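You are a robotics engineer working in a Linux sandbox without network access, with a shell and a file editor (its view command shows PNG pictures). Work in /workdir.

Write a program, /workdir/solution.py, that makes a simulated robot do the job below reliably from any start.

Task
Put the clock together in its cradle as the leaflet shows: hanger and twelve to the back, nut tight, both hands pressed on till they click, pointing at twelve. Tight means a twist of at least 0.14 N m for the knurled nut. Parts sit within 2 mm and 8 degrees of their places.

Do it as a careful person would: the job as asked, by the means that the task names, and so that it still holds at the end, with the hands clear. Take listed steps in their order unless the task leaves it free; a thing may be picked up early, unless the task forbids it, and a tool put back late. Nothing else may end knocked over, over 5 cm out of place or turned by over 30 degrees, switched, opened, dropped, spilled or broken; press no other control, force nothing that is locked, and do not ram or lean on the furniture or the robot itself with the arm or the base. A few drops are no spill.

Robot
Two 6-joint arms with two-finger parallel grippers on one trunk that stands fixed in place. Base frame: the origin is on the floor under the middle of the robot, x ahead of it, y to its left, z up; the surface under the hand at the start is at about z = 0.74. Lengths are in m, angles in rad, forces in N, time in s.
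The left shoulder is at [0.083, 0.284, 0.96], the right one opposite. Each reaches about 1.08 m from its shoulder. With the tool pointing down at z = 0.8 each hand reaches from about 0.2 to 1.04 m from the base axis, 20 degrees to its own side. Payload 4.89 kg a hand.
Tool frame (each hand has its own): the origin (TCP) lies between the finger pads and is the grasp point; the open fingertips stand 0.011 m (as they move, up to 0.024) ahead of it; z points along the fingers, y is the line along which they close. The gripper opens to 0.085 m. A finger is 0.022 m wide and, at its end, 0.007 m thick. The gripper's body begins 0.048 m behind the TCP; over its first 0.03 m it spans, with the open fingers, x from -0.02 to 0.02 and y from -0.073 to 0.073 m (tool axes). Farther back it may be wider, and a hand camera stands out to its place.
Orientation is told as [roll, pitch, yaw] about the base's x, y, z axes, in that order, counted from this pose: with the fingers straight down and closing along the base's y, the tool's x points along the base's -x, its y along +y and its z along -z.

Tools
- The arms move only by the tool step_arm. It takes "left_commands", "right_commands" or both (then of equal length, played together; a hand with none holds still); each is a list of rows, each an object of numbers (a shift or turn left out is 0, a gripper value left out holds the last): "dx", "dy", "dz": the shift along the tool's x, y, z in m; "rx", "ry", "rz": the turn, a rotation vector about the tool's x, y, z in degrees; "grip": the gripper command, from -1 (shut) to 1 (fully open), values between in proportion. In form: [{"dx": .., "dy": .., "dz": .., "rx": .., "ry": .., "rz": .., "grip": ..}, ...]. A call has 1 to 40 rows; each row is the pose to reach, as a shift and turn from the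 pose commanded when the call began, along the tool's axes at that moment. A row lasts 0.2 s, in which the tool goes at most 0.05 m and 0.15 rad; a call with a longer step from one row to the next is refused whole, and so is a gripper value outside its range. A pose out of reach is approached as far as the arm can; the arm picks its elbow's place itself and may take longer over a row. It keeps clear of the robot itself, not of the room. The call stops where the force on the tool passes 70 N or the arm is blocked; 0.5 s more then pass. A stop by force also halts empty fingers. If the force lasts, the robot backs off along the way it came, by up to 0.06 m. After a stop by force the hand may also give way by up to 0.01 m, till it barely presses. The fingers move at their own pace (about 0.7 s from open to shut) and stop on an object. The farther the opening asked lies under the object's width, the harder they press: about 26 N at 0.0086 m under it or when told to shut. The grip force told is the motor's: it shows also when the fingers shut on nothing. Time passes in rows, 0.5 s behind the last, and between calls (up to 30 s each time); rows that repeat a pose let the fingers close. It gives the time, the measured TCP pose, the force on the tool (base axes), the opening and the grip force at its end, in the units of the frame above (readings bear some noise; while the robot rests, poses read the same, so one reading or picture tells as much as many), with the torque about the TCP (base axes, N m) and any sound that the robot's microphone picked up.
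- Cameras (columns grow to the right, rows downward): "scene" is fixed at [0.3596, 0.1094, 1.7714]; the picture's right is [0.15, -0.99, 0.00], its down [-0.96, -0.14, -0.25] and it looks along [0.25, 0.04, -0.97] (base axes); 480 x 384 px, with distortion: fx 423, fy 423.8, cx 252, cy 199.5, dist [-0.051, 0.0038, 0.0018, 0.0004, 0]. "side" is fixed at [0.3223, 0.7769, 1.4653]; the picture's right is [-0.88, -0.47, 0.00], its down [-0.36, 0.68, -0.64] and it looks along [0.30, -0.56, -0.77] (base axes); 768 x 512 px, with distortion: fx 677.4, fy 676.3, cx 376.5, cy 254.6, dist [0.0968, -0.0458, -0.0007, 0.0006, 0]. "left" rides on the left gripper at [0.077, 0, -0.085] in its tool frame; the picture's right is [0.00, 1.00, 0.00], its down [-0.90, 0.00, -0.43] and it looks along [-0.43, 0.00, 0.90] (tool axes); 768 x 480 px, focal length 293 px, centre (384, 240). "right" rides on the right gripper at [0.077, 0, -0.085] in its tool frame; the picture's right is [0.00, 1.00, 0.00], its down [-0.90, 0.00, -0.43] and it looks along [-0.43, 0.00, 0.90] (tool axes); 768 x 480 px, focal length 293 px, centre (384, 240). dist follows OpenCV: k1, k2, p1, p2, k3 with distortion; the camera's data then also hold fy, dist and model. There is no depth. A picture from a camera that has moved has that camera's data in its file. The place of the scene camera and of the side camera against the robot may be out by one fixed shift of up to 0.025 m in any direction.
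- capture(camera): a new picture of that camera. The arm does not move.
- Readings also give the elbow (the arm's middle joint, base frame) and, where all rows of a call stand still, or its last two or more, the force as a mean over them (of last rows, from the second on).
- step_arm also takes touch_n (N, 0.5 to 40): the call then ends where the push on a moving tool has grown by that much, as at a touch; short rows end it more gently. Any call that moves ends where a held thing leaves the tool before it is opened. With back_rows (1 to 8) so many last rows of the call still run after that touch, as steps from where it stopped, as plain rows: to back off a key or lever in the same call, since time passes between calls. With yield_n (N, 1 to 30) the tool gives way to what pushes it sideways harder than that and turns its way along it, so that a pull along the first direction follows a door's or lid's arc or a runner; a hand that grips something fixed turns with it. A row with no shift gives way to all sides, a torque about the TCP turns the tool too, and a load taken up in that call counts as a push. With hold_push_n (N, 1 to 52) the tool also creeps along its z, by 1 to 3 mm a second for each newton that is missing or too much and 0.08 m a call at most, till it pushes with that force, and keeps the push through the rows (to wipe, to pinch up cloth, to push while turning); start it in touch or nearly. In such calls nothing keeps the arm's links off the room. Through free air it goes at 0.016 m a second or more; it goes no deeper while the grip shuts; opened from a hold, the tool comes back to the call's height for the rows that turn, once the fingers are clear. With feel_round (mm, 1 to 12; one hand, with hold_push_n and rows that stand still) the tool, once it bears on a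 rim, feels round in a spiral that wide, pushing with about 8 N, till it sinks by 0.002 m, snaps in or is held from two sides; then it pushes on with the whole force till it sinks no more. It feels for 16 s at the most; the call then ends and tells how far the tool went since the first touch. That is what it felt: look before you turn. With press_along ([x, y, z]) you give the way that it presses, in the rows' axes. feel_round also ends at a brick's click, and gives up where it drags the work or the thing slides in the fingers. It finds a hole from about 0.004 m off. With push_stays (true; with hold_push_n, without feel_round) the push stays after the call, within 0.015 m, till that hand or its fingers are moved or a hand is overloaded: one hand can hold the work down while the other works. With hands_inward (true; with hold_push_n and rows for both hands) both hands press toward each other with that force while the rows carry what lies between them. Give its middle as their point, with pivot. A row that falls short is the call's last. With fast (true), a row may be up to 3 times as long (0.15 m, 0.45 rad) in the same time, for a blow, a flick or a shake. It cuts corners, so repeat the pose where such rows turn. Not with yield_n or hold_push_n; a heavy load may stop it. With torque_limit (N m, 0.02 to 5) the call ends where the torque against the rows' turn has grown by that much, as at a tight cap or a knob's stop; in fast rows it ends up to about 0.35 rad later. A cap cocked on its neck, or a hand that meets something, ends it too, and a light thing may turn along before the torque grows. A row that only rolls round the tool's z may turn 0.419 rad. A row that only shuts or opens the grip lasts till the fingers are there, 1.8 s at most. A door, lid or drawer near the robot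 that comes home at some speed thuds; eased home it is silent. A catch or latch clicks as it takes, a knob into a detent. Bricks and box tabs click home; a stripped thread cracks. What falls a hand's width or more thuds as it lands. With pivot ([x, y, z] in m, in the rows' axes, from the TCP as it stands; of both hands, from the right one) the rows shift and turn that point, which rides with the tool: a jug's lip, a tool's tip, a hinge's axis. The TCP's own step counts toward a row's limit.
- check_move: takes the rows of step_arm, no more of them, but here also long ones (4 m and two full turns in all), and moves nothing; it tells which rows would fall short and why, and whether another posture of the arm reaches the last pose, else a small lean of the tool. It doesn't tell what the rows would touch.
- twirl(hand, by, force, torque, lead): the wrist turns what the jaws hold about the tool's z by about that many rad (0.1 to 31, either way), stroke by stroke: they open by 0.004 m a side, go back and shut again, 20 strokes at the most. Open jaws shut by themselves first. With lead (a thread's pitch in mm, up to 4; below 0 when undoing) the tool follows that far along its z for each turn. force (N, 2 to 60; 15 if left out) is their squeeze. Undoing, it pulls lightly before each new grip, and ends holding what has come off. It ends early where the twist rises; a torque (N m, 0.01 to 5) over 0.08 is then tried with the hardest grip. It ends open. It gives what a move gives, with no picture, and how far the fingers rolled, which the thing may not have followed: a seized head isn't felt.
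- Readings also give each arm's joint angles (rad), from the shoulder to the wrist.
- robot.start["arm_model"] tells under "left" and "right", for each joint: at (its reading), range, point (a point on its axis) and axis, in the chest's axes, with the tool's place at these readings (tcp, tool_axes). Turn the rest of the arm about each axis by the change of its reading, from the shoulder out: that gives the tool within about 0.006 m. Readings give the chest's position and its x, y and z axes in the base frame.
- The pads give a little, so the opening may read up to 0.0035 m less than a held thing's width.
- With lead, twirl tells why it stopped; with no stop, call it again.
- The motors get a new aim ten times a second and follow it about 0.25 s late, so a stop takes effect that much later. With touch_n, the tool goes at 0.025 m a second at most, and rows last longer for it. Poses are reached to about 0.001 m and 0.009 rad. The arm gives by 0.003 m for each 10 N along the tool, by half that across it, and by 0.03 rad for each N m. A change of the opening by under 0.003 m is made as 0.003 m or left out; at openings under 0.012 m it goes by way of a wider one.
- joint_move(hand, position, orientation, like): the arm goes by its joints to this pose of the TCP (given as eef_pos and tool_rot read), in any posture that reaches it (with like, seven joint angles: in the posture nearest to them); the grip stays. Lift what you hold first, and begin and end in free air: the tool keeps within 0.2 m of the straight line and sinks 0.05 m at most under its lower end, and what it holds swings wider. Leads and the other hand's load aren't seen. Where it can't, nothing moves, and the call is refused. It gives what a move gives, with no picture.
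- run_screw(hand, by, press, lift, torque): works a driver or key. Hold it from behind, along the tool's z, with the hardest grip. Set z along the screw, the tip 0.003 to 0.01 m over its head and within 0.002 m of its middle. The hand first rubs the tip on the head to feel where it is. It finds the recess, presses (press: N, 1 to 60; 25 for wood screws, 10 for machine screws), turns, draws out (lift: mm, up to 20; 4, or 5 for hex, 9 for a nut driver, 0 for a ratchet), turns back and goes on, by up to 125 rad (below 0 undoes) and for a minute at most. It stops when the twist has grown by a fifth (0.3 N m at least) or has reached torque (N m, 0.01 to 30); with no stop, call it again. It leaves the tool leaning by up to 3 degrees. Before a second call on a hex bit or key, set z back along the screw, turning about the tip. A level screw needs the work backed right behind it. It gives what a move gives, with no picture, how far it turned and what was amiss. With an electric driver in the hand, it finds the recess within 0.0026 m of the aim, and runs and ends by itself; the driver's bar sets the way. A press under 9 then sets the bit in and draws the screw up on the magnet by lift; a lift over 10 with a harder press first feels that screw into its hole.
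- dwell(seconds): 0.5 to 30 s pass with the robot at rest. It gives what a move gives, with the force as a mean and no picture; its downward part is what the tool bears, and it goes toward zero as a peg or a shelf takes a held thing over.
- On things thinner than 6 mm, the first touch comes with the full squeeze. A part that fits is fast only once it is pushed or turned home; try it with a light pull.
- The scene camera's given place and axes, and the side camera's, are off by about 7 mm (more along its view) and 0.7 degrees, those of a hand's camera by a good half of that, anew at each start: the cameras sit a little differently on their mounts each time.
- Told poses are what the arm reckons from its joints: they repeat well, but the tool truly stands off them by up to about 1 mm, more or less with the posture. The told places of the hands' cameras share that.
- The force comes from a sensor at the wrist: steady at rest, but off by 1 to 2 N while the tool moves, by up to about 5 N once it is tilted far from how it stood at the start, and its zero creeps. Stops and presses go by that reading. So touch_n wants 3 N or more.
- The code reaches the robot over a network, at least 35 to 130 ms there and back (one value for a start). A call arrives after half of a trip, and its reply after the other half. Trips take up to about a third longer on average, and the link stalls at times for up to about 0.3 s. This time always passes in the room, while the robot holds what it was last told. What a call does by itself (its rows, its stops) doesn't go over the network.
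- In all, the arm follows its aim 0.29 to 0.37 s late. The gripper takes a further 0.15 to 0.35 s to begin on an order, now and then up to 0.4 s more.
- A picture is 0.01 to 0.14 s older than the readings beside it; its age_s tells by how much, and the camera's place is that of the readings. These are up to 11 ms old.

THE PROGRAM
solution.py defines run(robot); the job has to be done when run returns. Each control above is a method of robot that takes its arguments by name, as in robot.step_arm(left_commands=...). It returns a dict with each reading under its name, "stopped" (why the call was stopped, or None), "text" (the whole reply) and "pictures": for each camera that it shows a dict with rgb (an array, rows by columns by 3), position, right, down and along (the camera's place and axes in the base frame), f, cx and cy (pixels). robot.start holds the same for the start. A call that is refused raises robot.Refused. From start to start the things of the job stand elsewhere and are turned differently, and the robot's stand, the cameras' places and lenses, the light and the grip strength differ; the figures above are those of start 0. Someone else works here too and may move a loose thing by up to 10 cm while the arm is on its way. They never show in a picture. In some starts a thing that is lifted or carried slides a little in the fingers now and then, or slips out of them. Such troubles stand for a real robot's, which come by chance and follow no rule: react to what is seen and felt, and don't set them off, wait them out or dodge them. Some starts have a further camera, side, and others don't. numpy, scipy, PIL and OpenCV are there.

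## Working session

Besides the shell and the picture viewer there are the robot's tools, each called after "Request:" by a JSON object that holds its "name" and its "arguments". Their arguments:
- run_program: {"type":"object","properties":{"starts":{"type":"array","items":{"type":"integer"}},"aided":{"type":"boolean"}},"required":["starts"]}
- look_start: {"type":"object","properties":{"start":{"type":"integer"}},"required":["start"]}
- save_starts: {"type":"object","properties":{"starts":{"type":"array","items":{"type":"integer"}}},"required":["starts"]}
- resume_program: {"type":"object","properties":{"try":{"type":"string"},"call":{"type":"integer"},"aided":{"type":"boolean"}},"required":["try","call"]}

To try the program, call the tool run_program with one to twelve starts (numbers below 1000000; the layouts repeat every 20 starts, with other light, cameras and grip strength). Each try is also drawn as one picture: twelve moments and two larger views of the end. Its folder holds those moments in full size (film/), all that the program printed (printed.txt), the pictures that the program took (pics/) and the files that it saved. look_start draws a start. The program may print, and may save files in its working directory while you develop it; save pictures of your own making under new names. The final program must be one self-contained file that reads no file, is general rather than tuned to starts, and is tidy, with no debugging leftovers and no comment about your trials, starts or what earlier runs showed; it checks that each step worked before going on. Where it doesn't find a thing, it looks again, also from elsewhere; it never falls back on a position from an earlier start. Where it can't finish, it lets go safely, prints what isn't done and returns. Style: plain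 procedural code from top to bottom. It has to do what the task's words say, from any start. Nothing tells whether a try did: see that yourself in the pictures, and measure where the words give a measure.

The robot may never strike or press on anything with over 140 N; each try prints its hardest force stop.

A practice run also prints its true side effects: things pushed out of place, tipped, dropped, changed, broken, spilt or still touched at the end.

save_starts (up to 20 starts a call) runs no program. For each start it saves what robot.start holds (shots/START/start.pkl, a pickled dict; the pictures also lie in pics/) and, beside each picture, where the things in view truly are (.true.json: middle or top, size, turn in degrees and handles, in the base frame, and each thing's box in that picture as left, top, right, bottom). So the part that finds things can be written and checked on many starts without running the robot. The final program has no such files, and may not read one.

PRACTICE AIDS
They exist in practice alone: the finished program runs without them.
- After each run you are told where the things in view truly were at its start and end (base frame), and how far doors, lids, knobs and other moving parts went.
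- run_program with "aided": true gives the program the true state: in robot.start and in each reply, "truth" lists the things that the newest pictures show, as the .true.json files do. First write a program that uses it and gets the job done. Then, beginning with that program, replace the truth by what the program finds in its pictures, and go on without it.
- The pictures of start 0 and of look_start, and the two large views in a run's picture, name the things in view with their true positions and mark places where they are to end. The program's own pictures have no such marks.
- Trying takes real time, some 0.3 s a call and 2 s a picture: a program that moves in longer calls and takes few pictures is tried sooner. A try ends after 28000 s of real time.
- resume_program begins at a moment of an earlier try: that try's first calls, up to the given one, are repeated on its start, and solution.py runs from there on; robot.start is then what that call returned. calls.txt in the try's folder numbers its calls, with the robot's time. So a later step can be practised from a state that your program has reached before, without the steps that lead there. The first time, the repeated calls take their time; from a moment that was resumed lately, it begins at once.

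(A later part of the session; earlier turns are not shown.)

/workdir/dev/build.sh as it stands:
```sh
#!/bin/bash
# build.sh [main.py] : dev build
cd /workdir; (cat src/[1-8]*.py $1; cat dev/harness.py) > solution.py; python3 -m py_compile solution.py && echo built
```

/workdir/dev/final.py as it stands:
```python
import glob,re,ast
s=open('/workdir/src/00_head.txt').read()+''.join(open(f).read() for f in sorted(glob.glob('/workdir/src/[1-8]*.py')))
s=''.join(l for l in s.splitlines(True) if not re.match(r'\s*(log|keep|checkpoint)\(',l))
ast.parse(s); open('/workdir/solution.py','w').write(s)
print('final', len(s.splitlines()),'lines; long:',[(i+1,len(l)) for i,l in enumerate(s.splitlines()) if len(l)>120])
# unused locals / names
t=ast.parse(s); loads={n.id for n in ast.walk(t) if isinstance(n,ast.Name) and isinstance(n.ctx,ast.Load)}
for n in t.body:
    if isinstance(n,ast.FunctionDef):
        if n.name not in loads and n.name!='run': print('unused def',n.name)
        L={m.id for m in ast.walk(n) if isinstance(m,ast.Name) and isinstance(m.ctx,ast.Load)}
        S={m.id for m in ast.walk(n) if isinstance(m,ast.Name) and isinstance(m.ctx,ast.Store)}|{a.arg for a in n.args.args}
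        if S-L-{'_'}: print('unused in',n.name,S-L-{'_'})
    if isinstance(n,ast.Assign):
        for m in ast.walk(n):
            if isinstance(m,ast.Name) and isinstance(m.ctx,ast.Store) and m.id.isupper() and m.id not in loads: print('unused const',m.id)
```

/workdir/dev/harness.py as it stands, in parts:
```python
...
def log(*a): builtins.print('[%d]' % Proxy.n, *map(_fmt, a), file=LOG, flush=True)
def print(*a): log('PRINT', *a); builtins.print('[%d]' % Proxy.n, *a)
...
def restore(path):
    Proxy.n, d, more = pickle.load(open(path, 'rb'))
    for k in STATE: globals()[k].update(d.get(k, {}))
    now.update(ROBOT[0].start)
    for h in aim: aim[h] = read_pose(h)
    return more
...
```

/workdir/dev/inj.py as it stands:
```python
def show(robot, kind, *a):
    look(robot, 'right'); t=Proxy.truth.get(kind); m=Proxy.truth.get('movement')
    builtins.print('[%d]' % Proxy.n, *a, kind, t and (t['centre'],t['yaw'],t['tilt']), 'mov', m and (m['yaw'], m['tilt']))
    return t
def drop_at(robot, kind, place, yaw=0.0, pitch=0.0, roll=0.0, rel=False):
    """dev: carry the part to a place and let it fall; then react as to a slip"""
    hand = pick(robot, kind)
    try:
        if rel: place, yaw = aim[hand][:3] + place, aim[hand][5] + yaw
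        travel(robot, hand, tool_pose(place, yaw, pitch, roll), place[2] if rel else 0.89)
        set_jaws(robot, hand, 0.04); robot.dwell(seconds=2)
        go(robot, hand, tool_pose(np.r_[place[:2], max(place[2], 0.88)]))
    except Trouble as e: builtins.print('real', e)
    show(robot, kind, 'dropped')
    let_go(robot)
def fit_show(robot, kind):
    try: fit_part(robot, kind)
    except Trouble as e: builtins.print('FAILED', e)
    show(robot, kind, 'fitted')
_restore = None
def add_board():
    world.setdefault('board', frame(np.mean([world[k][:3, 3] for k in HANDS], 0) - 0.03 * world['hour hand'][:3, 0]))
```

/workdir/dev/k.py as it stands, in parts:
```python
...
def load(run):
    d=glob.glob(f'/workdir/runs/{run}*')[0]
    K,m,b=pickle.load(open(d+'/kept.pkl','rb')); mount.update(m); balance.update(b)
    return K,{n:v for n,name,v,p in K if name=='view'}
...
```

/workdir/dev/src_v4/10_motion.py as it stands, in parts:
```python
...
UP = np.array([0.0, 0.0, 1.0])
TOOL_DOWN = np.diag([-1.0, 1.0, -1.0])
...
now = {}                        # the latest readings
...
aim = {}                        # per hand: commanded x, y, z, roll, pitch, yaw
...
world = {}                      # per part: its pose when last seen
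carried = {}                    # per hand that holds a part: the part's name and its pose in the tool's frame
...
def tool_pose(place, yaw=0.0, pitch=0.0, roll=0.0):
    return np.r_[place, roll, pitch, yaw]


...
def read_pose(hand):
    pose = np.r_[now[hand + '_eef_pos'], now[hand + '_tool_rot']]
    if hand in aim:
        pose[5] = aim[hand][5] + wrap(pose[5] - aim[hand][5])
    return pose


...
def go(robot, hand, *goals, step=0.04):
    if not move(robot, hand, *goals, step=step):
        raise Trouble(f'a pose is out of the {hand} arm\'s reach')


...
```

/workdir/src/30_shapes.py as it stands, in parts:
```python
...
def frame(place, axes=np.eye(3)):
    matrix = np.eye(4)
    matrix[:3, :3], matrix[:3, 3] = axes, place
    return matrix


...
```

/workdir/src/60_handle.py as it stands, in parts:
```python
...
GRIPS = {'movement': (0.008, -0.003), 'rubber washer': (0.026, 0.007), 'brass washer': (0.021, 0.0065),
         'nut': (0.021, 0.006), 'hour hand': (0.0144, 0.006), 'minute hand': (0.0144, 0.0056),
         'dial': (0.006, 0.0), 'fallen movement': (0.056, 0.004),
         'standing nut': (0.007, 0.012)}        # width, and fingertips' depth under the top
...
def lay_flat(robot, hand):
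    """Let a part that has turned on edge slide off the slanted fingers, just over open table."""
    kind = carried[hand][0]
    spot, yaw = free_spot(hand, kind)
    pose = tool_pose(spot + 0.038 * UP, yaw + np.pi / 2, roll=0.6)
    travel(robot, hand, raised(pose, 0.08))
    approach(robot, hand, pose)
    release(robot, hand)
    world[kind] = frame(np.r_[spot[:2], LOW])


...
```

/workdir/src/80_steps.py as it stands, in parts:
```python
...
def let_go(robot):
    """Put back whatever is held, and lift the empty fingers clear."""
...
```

```bash
cd /workdir; sed -n 309,316p runs/080_start35/calls.txt; python3 - <<'EOF'
import re
p='src/60_handle.py'; s=open(p).read()
a="pose = tool_pose(spot + 0.038 * UP, yaw + np.pi / 2, roll=0.6)"
assert a in s
s=s.replace(a,"pose = tool_pose(spot + (0.028 + GRIPS[kind][0] / 2) * UP, yaw + np.pi / 2, roll=0.6)")
open(p,'w').write(s)
EOF
cat > dev/r2.py <<'EOF'
def main(robot):
    restore('/workdir/runs/080_start35/cp_stood.pkl')
    world.pop('nut', None)
    world['standing nut'] = frame(np.array([0.6205, -0.4076, 0.7609]))
    carried['right'] = 'standing nut', frame(np.array([0, 0, 0.012]), TOOL_DOWN)
    log('w', now['right_width'] * 1000, read_pose('right') * 1000)
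    try:
        lay_flat(robot, 'right')
        world['nut'] = world.pop('standing nut')
        let_go(robot)
        go(robot, 'right', tool_pose(aim['right'][:3]))
        t = show(robot, 'nut', 'laid')
        if t and t['tilt'] in (0, 180):
            fit_show(robot, 'nut')
    except Trouble as e:
        print('trouble', e)
EOF
dev/build.sh "dev/inj.py dev/r2.py"
```

```text
309 571.5 s capture
310 573.8 s step_arm
311 573.9 s capture
312 575.5 s step_arm
313 577.1 s step_arm
314 580.5 s step_arm
315 585.2 s step_arm
316 586.1 s step_arm
built
```

Request:
{"name": "resume_program", "arguments": {"try": "runs/080_start35", "call": 313, "aided": true}}

```text
start 35: the program ran to its end; ended at 855 s after 57 calls; force stops 0; side effects: none; picture: runs/081_start35/film.png
truly, at the start (base frame, m): clock movement middle [0.743, 0.03, 0.763], turned -95.0 degrees; rubber washer middle [0.557, -0.087, 0.756], turned -101.0 degrees; poured clock face middle [0.606, 0.312, 0.818], turned -41.0 degrees; brass washer middle [0.547, -0.141, 0.756], turned -101.0 degrees; knurled nut middle [0.622, -0.355, 0.744], turned 87.0 degrees; hour hand middle [0.659, -0.133, 0.758], turned -101.0 degrees; minute hand middle [0.658, -0.194, 0.758], turned -101.0 degrees; dial rest middle [0.606, 0.312, 0.777], turned -69.0 degrees; clock parts board middle [0.613, -0.154, 0.747], turned -101.0 degrees
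truly, at the end (base frame, m): clock movement middle [0.696, 0.12, 0.825], turned -90.0 degrees; poured clock face middle [0.685, 0.121, 0.823], turned -89.0 degrees; brass washer middle [0.685, 0.121, 0.827], turned -139.0 degrees; knurled nut middle [0.685, 0.12, 0.831], turned 92.0 degrees; hour hand middle [0.659, -0.133, 0.758], turned -101.0 degrees; minute hand middle [0.658, -0.194, 0.758], turned -101.0 degrees; dial rest middle [0.606, 0.312, 0.777], turned -69.0 degrees; leaflet middle [0.922, 0.004, 0.873], turned -91.0 degrees; clock parts board middle [0.613, -0.154, 0.747], turned -101.0 degrees
[241] laid nut ([0.719, -0.406, 0.744], 113.0, 0) mov (-90.0, 0)
[290] fitted nut ([0.685, 0.12, 0.831], 92.0, 0) mov (-90.0, 0)
```

```bash
cd /workdir; grep -v "truth view" runs/081_start35/log.txt | cut -c1-220
```

```text
[233] w 7.300 [ 620.6 -407.3  797.8    2.    -3.    12. ]
[245] locate nut [ 719.3 -405.9  747.2] yaw 0.0 tilt 0.0
[249] low look [ 719.2 -405.8  747. ] yaw -0.0 tilt 0.0 0.703 yaw 20.000 lean 0.000
[249]       truth nut [ 719. -406.  744.] yaw -157.000 tilt 0 z [0.74, 0.747]
[251] at depth [ 0.1  0.2 -0.3 -0.  -3.  -2.1] 0.728
[251]       truth nut [ 719. -406.  744.] yaw -157.000 tilt 0 z [0.74, 0.747]
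[254] in hand nut [ 0.2 -0.2 17.8] was [ 0.2 -0.1 17.8] [ 718.9 -405.6  772. ] yaw -0.0 tilt 1.2 support 0.679 0.684 slide 0.069
[254]       truth nut in hand [ 719. -405.  769.] yaw -157.000 tilt 0 z [0.765, 0.772]
[256] in hand nut [ 0.3  0.  17.8] was [ 0.2 -0.2 17.8] [664.5 -69.9 782.5] yaw -0.0 tilt 2.3 support 0.780 0.781 slide 0.160
[256]       truth nut in hand [664. -70. 779.] yaw -141.000 tilt 0 z [0.775, 0.783]
[258] in hand nut [ 0.3  0.1 17.7] was [ 0.3  0.  17.8] [685.3 120.2 866.4] yaw -19.4 tilt 2.4 support 0.640 0.644 slide 0.153
[258]       truth nut in hand [685. 120. 863.] yaw -161.000 tilt 0 z [0.859, 0.867]
[260] lowered [-0.3 -0.1  0.1 -2.  -2.   2.2] True
[266] twirl 6.283 0.170 0.183 0.000 None
[268] twirl 6.283 0.170 0.229 0.000 None
[270] twirl 6.283 0.170 -0.115 0.115 None
[272] twirl 6.283 0.170 0.011 -0.286 None
[274] twirl 6.283 0.170 -0.275 0.000 None
[276] twirl 6.283 0.170 -0.115 0.115 None
[278]     278 twirl r t829 p[685.5 119.7 853.9] r[  0.3  -0.1 -12. ] F[-0.1  0.1 -0.4] w31.5 g0 {'by': 6.283185307179586, 'force': 15, 'torque': 0.17, 'lead': 1.0} | fingers rolled: 0.017 strokes: 2 stopped: the twist at
[278] twirl 6.283 0.170 -11.929 -11.975 the twist at the wrist rose to the torque asked for
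[280]     280 twirl r t842 p[685.3 120.2 853.9] r[  0.    0.1 -20.3] F[ 0.2 -0.1 -0.7] w31.5 g0 {'by': 1.0, 'force': 15, 'torque': 0.24, 'lead': 1.0} | fingers rolled: 0.157 strokes: 2 stopped: the twist at the wrist ros
[280] twirl 1.000 0.240 -20.455 -20.283 the twist at the wrist rose to the torque asked for
[289] on seat nut [685.  120.3 834.6] yaw 0.4 tilt 0.0 off [-0.5 -0.2 -0.1] support 0.680 colour 0.766
[289]       truth nut [685. 120. 831.] yaw -178.000 tilt 0 z [0.827, 0.835]
[289] dial [685.1 120.9 826. ] yaw 0.6 tilt 0.0
[289] shaft [684.9 120.1 818. ] yaw 0.4 tilt 0.0
[290] end, real 813.376
```

```bash
cd /workdir; python3 dev/final.py; cp solution.py dev/final_v5.py; rm -rf dev/src_v5; cp -r src dev/src_v5; wc solution.py; grep -n "log(\|keep(\|checkpoint\|open(\|pickle" solution.py; rm -rf runs/079*/pics runs/080*/pics runs/081*/pics
```

```text
final 1611 lines; long: []
 1611  9635 75000 solution.py
406:            view[name] = -np.log(most) / 0.14
408:            view[name] = np.log(np.minimum(np.minimum(red, green), blue) + 0.05) / 0.06
```

Request:
{"name": "run_program", "arguments": {"starts": [6312,6313,6314,6315,6316,6317,6318,6319,6300,6305,6309,6311]}}

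```text
start 6312: the program ran to its end; ended at 767 s after 341 calls; force stops 0; side effects: none; picture: runs/082_start6312/film.png
truly, at the start (base frame, m): clock movement middle [0.575, 0.113, 0.763], turned 31.0 degrees; rubber washer middle [0.503, -0.13, 0.756], turned -82.0 degrees; poured clock face middle [0.604, 0.343, 0.818], turned -89.0 degrees; brass washer middle [0.511, -0.184, 0.756], turned -82.0 degrees; knurled nut middle [0.611, -0.322, 0.744], turned 140.0 degrees; hour hand middle [0.614, -0.14, 0.758], turned -82.0 degrees; minute hand middle [0.633, -0.198, 0.758], turned -82.0 degrees; dial rest middle [0.604, 0.343, 0.777], turned -117.0 degrees; clock parts board middle [0.578, -0.175, 0.747], turned -82.0 degrees; leaflet middle [0.918, 0.037, 0.873], turned -93.0 degrees
truly, at the end (base frame, m): clock movement middle [0.696, 0.12, 0.825], turned -90.0 degrees; rubber washer middle [0.686, 0.12, 0.819], turned -119.0 degrees; poured clock face middle [0.686, 0.121, 0.823], turned -90.0 degrees; brass washer middle [0.686, 0.12, 0.827], turned -123.0 degrees; knurled nut middle [0.685, 0.12, 0.831], turned 97.0 degrees; hour hand middle [0.704, 0.12, 0.839], turned -90.0 degrees; minute hand middle [0.715, 0.12, 0.846], turned -90.0 degrees
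The clock is put together.

start 6313: the program ran to its end; ended at 1067 s after 456 calls; force stops 0; side effects: none; picture: runs/082_start6313/film.png
truly, at the start (base frame, m): clock movement middle [0.831, -0.236, 0.763], turned 60.0 degrees; rubber washer middle [0.547, -0.22, 0.756], turned -86.0 degrees; poured clock face middle [0.756, 0.149, 0.818], turned -75.0 degrees; brass washer middle [0.551, -0.275, 0.756], turned -86.0 degrees; knurled nut middle [0.621, -0.443, 0.744], turned -113.0 degrees; hour hand middle [0.657, -0.237, 0.758], turned -86.0 degrees; minute hand middle [0.672, -0.296, 0.758], turned -86.0 degrees; dial rest middle [0.756, 0.149, 0.777], turned -103.0 degrees; clock parts board middle [0.619, -0.27, 0.747], turned -86.0 degrees; leaflet middle [1.019, 0.037, 0.873], turned -97.0 degrees
truly, at the end (base frame, m): clock movement middle [0.746, -0.03, 0.825], turned -88.0 degrees; rubber washer middle [0.735, -0.03, 0.819], turned -115.0 degrees; poured clock face middle [0.736, -0.03, 0.823], turned -87.0 degrees; brass washer middle [0.736, -0.03, 0.827], turned -104.0 degrees; knurled nut middle [0.735, -0.03, 0.831], turned -147.0 degrees; hour hand middle [0.754, -0.03, 0.838], turned -89.0 degrees; minute hand middle [0.765, -0.03, 0.846], turned -89.0 degrees
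The nut did not sit right.
The nut did not sit right.
The hour hand did not sit right.
The clock is put together.

start 6314: the program ran to its end; ended at 787 s after 343 calls; force stops 0; side effects: none; picture: runs/082_start6314/film.png
truly, at the start (base frame, m): clock movement middle [0.853, -0.009, 0.763], turned -58.0 degrees; rubber washer middle [0.644, -0.165, 0.756], turned -96.0 degrees; poured clock face middle [0.732, 0.29, 0.818], turned -92.0 degrees; brass washer middle [0.638, -0.22, 0.756], turned -96.0 degrees; knurled nut middle [0.711, -0.388, 0.744], turned -8.0 degrees; hour hand middle [0.749, -0.202, 0.758], turned -96.0 degrees; minute hand middle [0.754, -0.262, 0.758], turned -96.0 degrees; clock parts board middle [0.706, -0.227, 0.747], turned -96.0 degrees
truly, at the end (base frame, m): clock movement middle [0.796, 0.07, 0.825], turned -89.0 degrees; rubber washer middle [0.786, 0.07, 0.819], turned -125.0 degrees; poured clock face middle [0.785, 0.069, 0.823], turned -90.0 degrees; brass washer middle [0.785, 0.069, 0.827], turned -126.0 degrees; knurled nut middle [0.785, 0.07, 0.831], turned -48.0 degrees; hour hand middle [0.804, 0.07, 0.839], turned -90.0 degrees; minute hand middle [0.815, 0.071, 0.846], turned -89.0 degrees
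The clock is put together.

start 6315: the program ran to its end; ended at 886 s after 387 calls; force stops 0; side effects: none; picture: runs/082_start6315/film.png
truly, at the start (base frame, m): clock movement middle [0.743, 0.03, 0.763], turned -95.0 degrees; rubber washer middle [0.557, -0.087, 0.756], turned -101.0 degrees; poured clock face middle [0.606, 0.312, 0.818], turned -41.0 degrees; brass washer middle [0.547, -0.141, 0.756], turned -101.0 degrees; knurled nut middle [0.622, -0.355, 0.744], turned 87.0 degrees; hour hand middle [0.659, -0.133, 0.758], turned -101.0 degrees; minute hand middle [0.658, -0.194, 0.758], turned -101.0 degrees; dial rest middle [0.606, 0.312, 0.777], turned -69.0 degrees; clock parts board middle [0.613, -0.154, 0.747], turned -101.0 degrees
truly, at the end (base frame, m): clock movement middle [0.696, 0.12, 0.825], turned -88.0 degrees; rubber washer middle [0.685, 0.12, 0.819], turned -131.0 degrees; poured clock face middle [0.685, 0.12, 0.823], turned -91.0 degrees; brass washer middle [0.685, 0.12, 0.827], turned -139.0 degrees; knurled nut middle [0.685, 0.12, 0.831], turned 48.0 degrees; hour hand middle [0.704, 0.12, 0.839], turned -89.0 degrees; minute hand middle [0.714, 0.119, 0.846], turned -92.0 degrees
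The minute hand did not sit right.
The clock is put together.

start 6316: the program ran to its end; ended at 749 s after 340 calls; force stops 0; side effects: none; picture: runs/082_start6316/film.png
truly, at the start (base frame, m): clock movement middle [0.742, 0.191, 0.763], turned -98.0 degrees; rubber washer middle [0.704, -0.089, 0.756], turned -114.0 degrees; poured clock face middle [0.604, 0.272, 0.818], turned -75.0 degrees; brass washer middle [0.682, -0.139, 0.756], turned -114.0 degrees; knurled nut middle [0.524, -0.41, 0.744], turned 149.0 degrees; hour hand middle [0.793, -0.156, 0.758], turned -114.0 degrees; minute hand middle [0.779, -0.215, 0.758], turned -114.0 degrees; dial rest middle [0.604, 0.272, 0.777], turned -103.0 degrees; leaflet middle [0.921, 0.183, 0.873], turned -93.0 degrees; clock parts board middle [0.744, -0.167, 0.747], turned -114.0 degrees
truly, at the end (base frame, m): clock movement middle [0.696, 0.07, 0.825], turned -89.0 degrees; rubber washer middle [0.685, 0.07, 0.819], turned -153.0 degrees; poured clock face middle [0.686, 0.071, 0.823], turned -91.0 degrees; brass washer middle [0.685, 0.07, 0.827], turned -144.0 degrees; knurled nut middle [0.685, 0.07, 0.831], turned 111.0 degrees; hour hand middle [0.704, 0.07, 0.839], turned -90.0 degrees; minute hand middle [0.715, 0.07, 0.846], turned -91.0 degrees
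The clock is put together.

start 6317: the program ran to its end; ended at 766 s after 343 calls; force stops 0; side effects: none; picture: runs/082_start6317/film.png
truly, at the start (base frame, m): clock movement middle [0.626, 0.181, 0.763], turned -91.0 degrees; rubber washer middle [0.609, -0.179, 0.756], turned -71.0 degrees; poured clock face middle [0.715, 0.297, 0.818], turned -52.0 degrees; brass washer middle [0.626, -0.231, 0.756], turned -71.0 degrees; knurled nut middle [0.711, -0.382, 0.744], turned 91.0 degrees; hour hand middle [0.719, -0.168, 0.758], turned -71.0 degrees; minute hand middle [0.749, -0.221, 0.758], turned -71.0 degrees; clock parts board middle [0.691, -0.209, 0.747], turned -71.0 degrees; dial rest middle [0.715, 0.297, 0.777], turned -80.0 degrees
truly, at the end (base frame, m): clock movement middle [0.746, 0.07, 0.825], turned -89.0 degrees; rubber washer middle [0.735, 0.071, 0.819], turned -139.0 degrees; poured clock face middle [0.735, 0.07, 0.823], turned -89.0 degrees; brass washer middle [0.736, 0.071, 0.827], turned -101.0 degrees; knurled nut middle [0.735, 0.07, 0.831], turned 57.0 degrees; hour hand middle [0.754, 0.07, 0.839], turned -90.0 degrees; minute hand middle [0.765, 0.07, 0.846], turned -90.0 degrees
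The clock is put together.

start 6318: the program ran to its end; ended at 894 s after 392 calls; force stops 0; side effects: none; picture: runs/082_start6318/film.png
truly, at the start (base frame, m): clock movement middle [0.521, 0.013, 0.763], turned 139.0 degrees; rubber washer middle [0.598, -0.135, 0.756], turned -99.0 degrees; poured clock face middle [0.527, 0.448, 0.818], turned -98.0 degrees; brass washer middle [0.59, -0.19, 0.756], turned -99.0 degrees; knurled nut middle [0.409, -0.175, 0.744], turned 81.0 degrees; hour hand middle [0.701, -0.177, 0.758], turned -99.0 degrees; minute hand middle [0.703, -0.238, 0.758], turned -99.0 degrees; leaflet middle [0.817, 0.215, 0.873], turned -110.0 degrees; clock parts board middle [0.657, -0.201, 0.747], turned -99.0 degrees; dial rest middle [0.527, 0.448, 0.777], turned -126.0 degrees
truly, at the end (base frame, m): clock movement middle [0.646, 0.17, 0.825], turned -88.0 degrees; rubber washer middle [0.635, 0.17, 0.819], turned -134.0 degrees; poured clock face middle [0.636, 0.171, 0.823], turned -89.0 degrees; brass washer middle [0.635, 0.17, 0.827], turned -141.0 degrees; knurled nut middle [0.635, 0.17, 0.831], turned 30.0 degrees; hour hand middle [0.654, 0.17, 0.839], turned -91.0 degrees; minute hand middle [0.665, 0.171, 0.846], turned -89.0 degrees; dial rest middle [0.527, 0.448, 0.777], turned -126.0 degrees
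With the rubber washer: the rubber washer has slipped out.
The hour hand did not sit right.
The clock is put together.

start 6319: the program ran to its end; ended at 861 s after 427 calls; force stops 0; side effects: none; picture: runs/082_start6319/film.png
truly, at the start (base frame, m): clock movement middle [0.71, 0.079, 0.763], turned -64.0 degrees; rubber washer middle [0.548, -0.071, 0.756], turned -73.0 degrees; poured clock face middle [0.638, 0.34, 0.818], turned -39.0 degrees; brass washer middle [0.564, -0.124, 0.756], turned -73.0 degrees; knurled nut middle [0.576, -0.283, 0.744], turned -136.0 degrees; hour hand middle [0.659, -0.063, 0.758], turned -73.0 degrees; minute hand middle [0.687, -0.117, 0.758], turned -73.0 degrees; dial rest middle [0.638, 0.34, 0.777], turned -67.0 degrees; clock parts board middle [0.629, -0.103, 0.747], turned -73.0 degrees
truly, at the end (base frame, m): clock movement middle [0.696, 0.17, 0.825], turned -89.0 degrees; rubber washer middle [0.686, 0.17, 0.819], turned -125.0 degrees; poured clock face middle [0.686, 0.17, 0.823], turned -89.0 degrees; brass washer middle [0.685, 0.17, 0.827], turned -106.0 degrees; knurled nut middle [0.685, 0.17, 0.831], turned 174.0 degrees; hour hand middle [0.704, 0.171, 0.839], turned -88.0 degrees; minute hand middle [0.715, 0.171, 0.846], turned -88.0 degrees
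With the nut: the right arm stopped: stopped in row 4 (right hand): the held thing left the tool; the commanded pose is now the measured one.
With the nut: the right arm stopped: stopped in row 5 (right hand): the held thing left the tool; the commanded pose is now the measured one.
The clock is put together.

start 6300: the program ran to its end; ended at 768 s after 342 calls; force stops 0; side effects: none; picture: runs/082_start6300/film.png
truly, at the start (base frame, m): clock movement middle [0.551, 0.167, 0.763], turned -178.0 degrees; rubber washer middle [0.535, -0.165, 0.756], turned -67.0 degrees; poured clock face middle [0.574, 0.388, 0.818], turned -44.0 degrees; brass washer middle [0.556, -0.215, 0.756], turned -67.0 degrees; knurled nut middle [0.595, -0.194, 0.752], turned -148.0 degrees; hour hand middle [0.645, -0.146, 0.758], turned -67.0 degrees; minute hand middle [0.678, -0.197, 0.758], turned -67.0 degrees; clock parts board middle [0.619, -0.189, 0.747], turned -67.0 degrees; dial rest middle [0.574, 0.388, 0.777], turned -72.0 degrees
truly, at the end (base frame, m): clock movement middle [0.696, 0.17, 0.825], turned -89.0 degrees; rubber washer middle [0.685, 0.17, 0.819], turned -124.0 degrees; poured clock face middle [0.685, 0.17, 0.823], turned -89.0 degrees; brass washer middle [0.686, 0.17, 0.827], turned -108.0 degrees; knurled nut middle [0.685, 0.17, 0.831], turned 148.0 degrees; hour hand middle [0.704, 0.17, 0.839], turned -89.0 degrees; minute hand middle [0.715, 0.171, 0.846], turned -89.0 degrees; dial rest middle [0.574, 0.388, 0.777], turned -72.0 degrees
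The clock is put together.

start 6305: the program ran to its end; ended at 769 s after 344 calls; force stops 0; side effects: none; picture: runs/082_start6305/film.png
truly, at the start (base frame, m): clock movement middle [0.643, -0.146, 0.763], turned -83.0 degrees; rubber washer middle [0.736, -0.243, 0.756], turned -111.0 degrees; poured clock face middle [0.683, 0.277, 0.818], turned -35.0 degrees; brass washer middle [0.717, -0.294, 0.756], turned -111.0 degrees; knurled nut middle [0.627, -0.447, 0.744], turned 2.0 degrees; hour hand middle [0.829, -0.305, 0.758], turned -111.0 degrees; minute hand middle [0.818, -0.365, 0.758], turned -111.0 degrees; dial rest middle [0.683, 0.277, 0.777], turned -63.0 degrees; clock parts board middle [0.78, -0.319, 0.747], turned -111.0 degrees
truly, at the end (base frame, m): clock movement middle [0.747, -0.03, 0.825], turned -90.0 degrees; poured clock face middle [0.736, -0.029, 0.823], turned -88.0 degrees; brass washer middle [0.735, -0.03, 0.827], turned -139.0 degrees; knurled nut middle [0.736, -0.03, 0.831], turned -32.0 degrees; hour hand middle [0.754, -0.029, 0.839], turned -88.0 degrees; minute hand middle [0.765, -0.03, 0.846], turned -90.0 degrees
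The clock is put together.

start 6309: the program ran to its end; ended at 964 s after 468 calls; force stops 0; side effects: none; picture: runs/082_start6309/film.png
truly, at the start (base frame, m): clock movement middle [0.598, -0.171, 0.763], turned -150.0 degrees; rubber washer middle [0.517, -0.369, 0.756], turned -72.0 degrees; poured clock face middle [0.555, 0.225, 0.818], turned -36.0 degrees; brass washer middle [0.534, -0.421, 0.756], turned -72.0 degrees; knurled nut middle [0.638, -0.484, 0.748], turned 105.0 degrees; hour hand middle [0.628, -0.359, 0.758], turned -72.0 degrees; minute hand middle [0.657, -0.412, 0.758], turned -72.0 degrees; dial rest middle [0.555, 0.225, 0.777], turned -64.0 degrees; clock parts board middle [0.598, -0.4, 0.747], turned -72.0 degrees; leaflet middle [0.87, 0.066, 0.873], turned -80.0 degrees
truly, at the end (base frame, m): clock movement middle [0.646, -0.03, 0.825], turned -88.0 degrees; rubber washer middle [0.635, -0.031, 0.819], turned -57.0 degrees; poured clock face middle [0.635, -0.03, 0.823], turned -87.0 degrees; brass washer middle [0.635, -0.03, 0.827], turned -89.0 degrees; knurled nut middle [0.635, -0.03, 0.831], turned 169.0 degrees; hour hand middle [0.653, -0.03, 0.839], turned -91.0 degrees; minute hand middle [0.664, -0.029, 0.845], turned -88.0 degrees; clock parts board middle [0.599, -0.4, 0.747], turned -72.0 degrees
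With the rubber washer: the rubber washer has slipped out.
With the rubber washer: the rubber washer was not found.
The hour hand did not sit right.
The minute hand did not sit right.
The clock is put together.

start 6311: the program ran to its end; ended at 977 s after 447 calls; force stops 0; side effects: none; picture: runs/082_start6311/film.png
truly, at the start (base frame, m): clock movement middle [0.801, 0.066, 0.763], turned 6.0 degrees; rubber washer middle [0.777, -0.1, 0.756], turned -96.0 degrees; poured clock face middle [0.662, 0.362, 0.818], turned -89.0 degrees; brass washer middle [0.771, -0.154, 0.756], turned -96.0 degrees; knurled nut middle [0.628, -0.28, 0.744], turned 147.0 degrees; hour hand middle [0.882, -0.136, 0.758], turned -96.0 degrees; minute hand middle [0.887, -0.197, 0.758], turned -96.0 degrees; dial rest middle [0.662, 0.362, 0.777], turned -117.0 degrees; clock parts board middle [0.839, -0.162, 0.747], turned -96.0 degrees; leaflet middle [1.03, 0.23, 0.873], turned -72.0 degrees
truly, at the end (base frame, m): clock movement middle [0.746, 0.17, 0.825], turned -88.0 degrees; rubber washer middle [0.736, 0.17, 0.819], turned -133.0 degrees; poured clock face middle [0.736, 0.17, 0.823], turned -88.0 degrees; brass washer middle [0.736, 0.17, 0.827], turned -155.0 degrees; knurled nut middle [0.735, 0.17, 0.831], turned 96.0 degrees; hour hand middle [0.754, 0.17, 0.838], turned -90.0 degrees; minute hand middle [0.765, 0.171, 0.846], turned -88.0 degrees
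With the movement: the movement has slid in the fingers.
The hour hand did not sit right.
The clock is put together.
```

```bash
cd /workdir; ls runs/082_start6305 runs/082_start6305/film; ls runs/082_start6305/pics | wc -l; ls runs/082_start6305/pics | tail -5; cat runs/082_start6309/printed.txt
```

```text
runs/082_start6305:
calls.txt
film
film.png
pics
printed.txt
solution.py

runs/082_start6305/film:
00_0s.png
01_23s.png
02_81s.png
03_105s.png
04_135s.png
05_173s.png
06_241s.png
07_301s.png
08_374s.png
09_480s.png
10_672s.png
11_769s.png
228
386_right.png
388_right.json
388_right.png
390_right.json
390_right.png
With the rubber washer: the rubber washer has slipped out.
With the rubber washer: the rubber washer was not found.
The hour hand did not sit right.
The minute hand did not sit right.
The clock is put together.
```

View /workdir/runs/082_start6305/film.png

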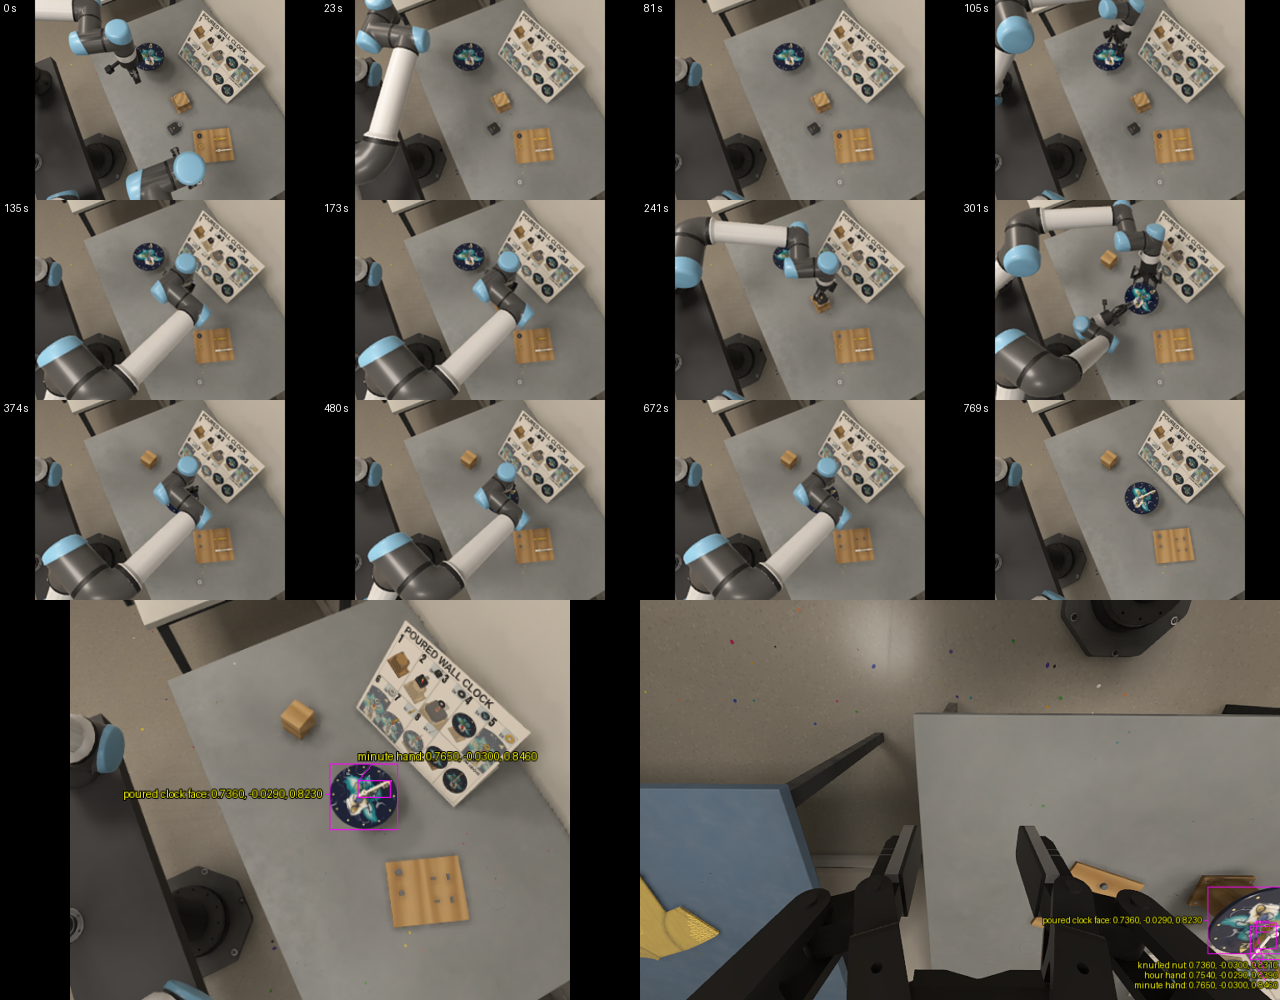

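View /workdir/runs/082_start6309/film.png

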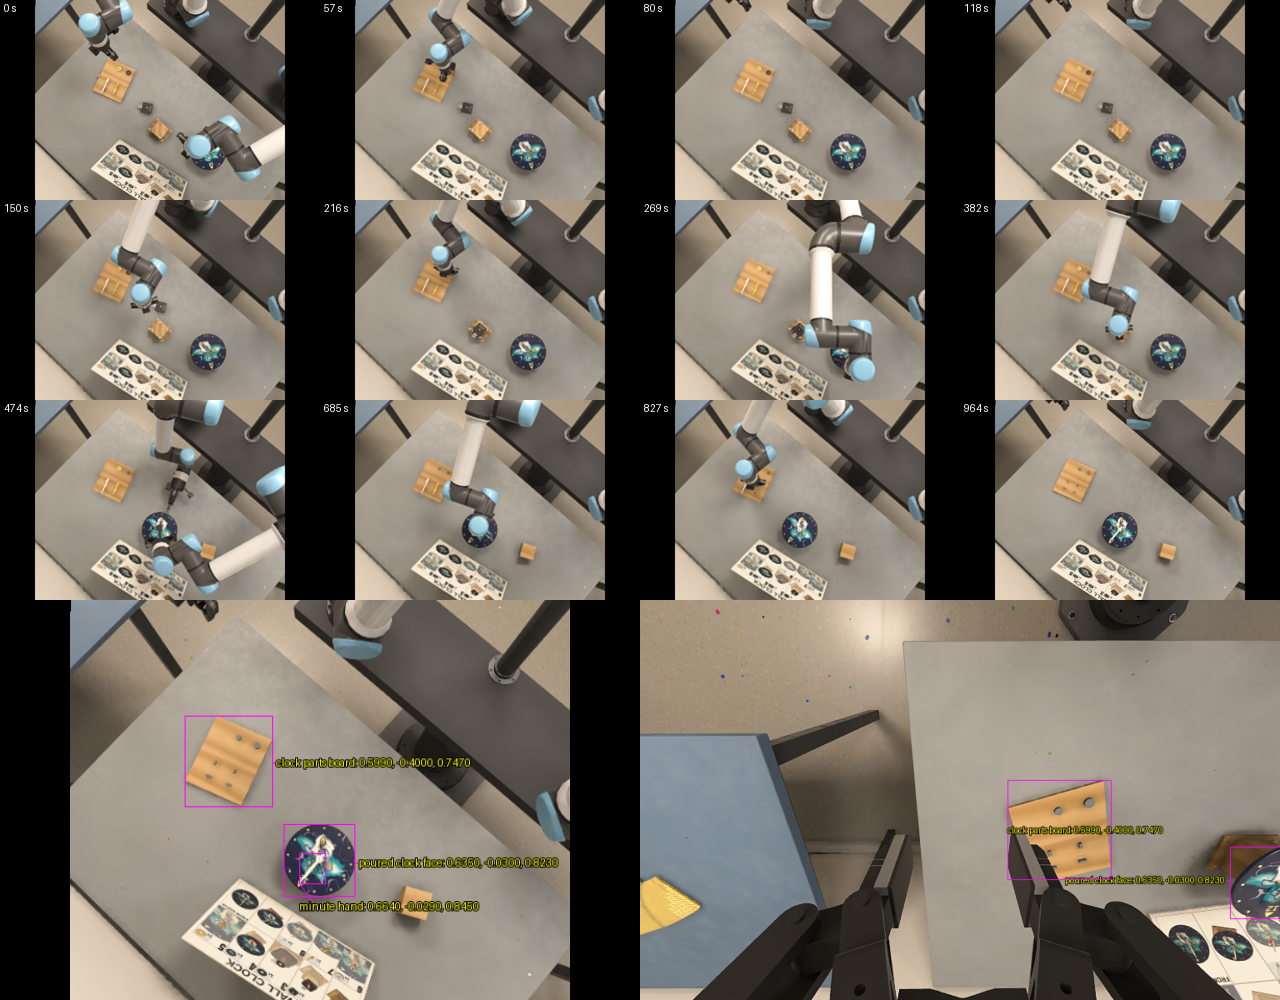

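```bash
cd /workdir; python3 - <<'EOF'
import glob,json,cv2,numpy as np,re
for run in ('082_start6309',):
    fs=sorted(glob.glob(f'runs/{run}/pics/*_right.json'),key=lambda f:int(re.findall(r'(\d+)_right',f)[0]))
    for f in fs[20:100]:
        j=json.load(open(f)); n=re.findall(r'(\d+)_right',f)[0]
        print(n, np.round(np.array(j['position'])*1000).astype(int).tolist(), end=' | ')
EOF
echo; grep -n "twirl" runs/082_start6313/calls.txt | tr '\n' ';'
```

```text
050 [545, -296, 886] | 085 [551, -97, 970] | 088 [550, -227, 970] | 090 [594, -95, 1000] | 093 [593, 34, 1000] | 098 [519, -141, 905] | 101 [552, -96, 970] | 104 [551, -225, 970] | 106 [499, -175, 971] | 108 [499, -45, 970] | 111 [595, 34, 999] | 113 [595, -95, 999] | 118 [502, -175, 904] | 120 [502, -176, 868] | 123 [502, -176, 893] | 126 [675, -96, 970] | 134 [594, -94, 1013] | 136 [559, -28, 1013] | 138 [594, 36, 1014] | 140 [476, -304, 970] | 143 [476, -433, 970] | 147 [451, -407, 881] | 149 [451, -407, 859] | 154 [451, -406, 884] | 167 [594, -94, 974] | 170 [559, -29, 974] | 172 [594, 35, 974] | 174 [475, -155, 970] | 176 [476, -284, 971] | 179 [440, -279, 1136] | 181 [439, -528, 1136] | 183 [600, -529, 1136] | 185 [600, -280, 1136] | 187 [600, -30, 1136] | 190 [540, 190, 1136] | 192 [400, 221, 1135] | 194 [440, -29, 1135] | 196 [476, -431, 970] | 199 [475, -301, 970] | 201 [442, 313, 1019] | 203 [442, 184, 1020] | 205 [566, -59, 1020] | 208 [566, 72, 1019] | 210 [595, 36, 1020] | 212 [594, -94, 1019] | 214 [340, -120, 1136] | 216 [340, -370, 1135] | 219 [500, -370, 1135] | 221 [499, -120, 1135] | 223 [499, 130, 1135] | 225 [433, 340, 1135] | 227 [300, 380, 1135] | 229 [340, 130, 1136] | 232 [478, -306, 970] | 234 [479, -435, 970] | 236 [589, -81, 1019] | 238 [590, 48, 1019] | 248 [594, -94, 974] | 250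 [559, -30, 974] | 252 [594, 35, 974] | 262 [595, -95, 974] | 264 [559, -29, 974] | 266 [594, 36, 974] | 320 [594, 35, 1020] | 322 [559, -30, 1020] | 324 [594, -95, 1020] | 328 [492, -486, 971] | 330 [492, -358, 970] | 334 [460, -440, 881] | 336 [461, -440, 859] | 339 [461, -440, 884] | 341 [461, -240, 885] | 343 [560, -30, 963] | 357 [595, -94, 981] | 359 [560, -30, 981] | 361 [595, 35, 982] | 363 [596, -422, 970] | 366 [595, -551, 970] | 371 [634, -474, 898] | 373 [630, -465, 878] | 
263:263 508.1 s twirl;265:265 539.1 s twirl;267:267 570.4 s twirl;269:269 601.3 s twirl;271:271 632.7 s twirl;273:273 663.3 s twirl;275:275 677.4 s twirl;277:277 692.2 s twirl;290:290 723.9 s twirl;316:316 781.4 s twirl;318:318 798.1 s twirl;331:331 829.6 s twirl;357:357 887.1 s twirl;359:359 904.5 s twirl;
```

```bash
cd /workdir; python3 - <<'EOF'
import cv2,numpy as np
ims=[]
for n in (149,154,170,174,176,205,236,250,264):
    im=cv2.imread(f'runs/082_start6309/pics/{n:03d}_right.png')[60:400,154:614]
    im=(255*(im/255.)**0.7).astype('u1')
    cv2.putText(im,str(n),(3,16),0,.6,(0,255,0),2); ims.append(im)
cv2.imwrite('v/a.png',np.vstack([np.hstack(ims[i:i+3]) for i in (0,3,6)]))
EOF
```

```text
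(no output)
```

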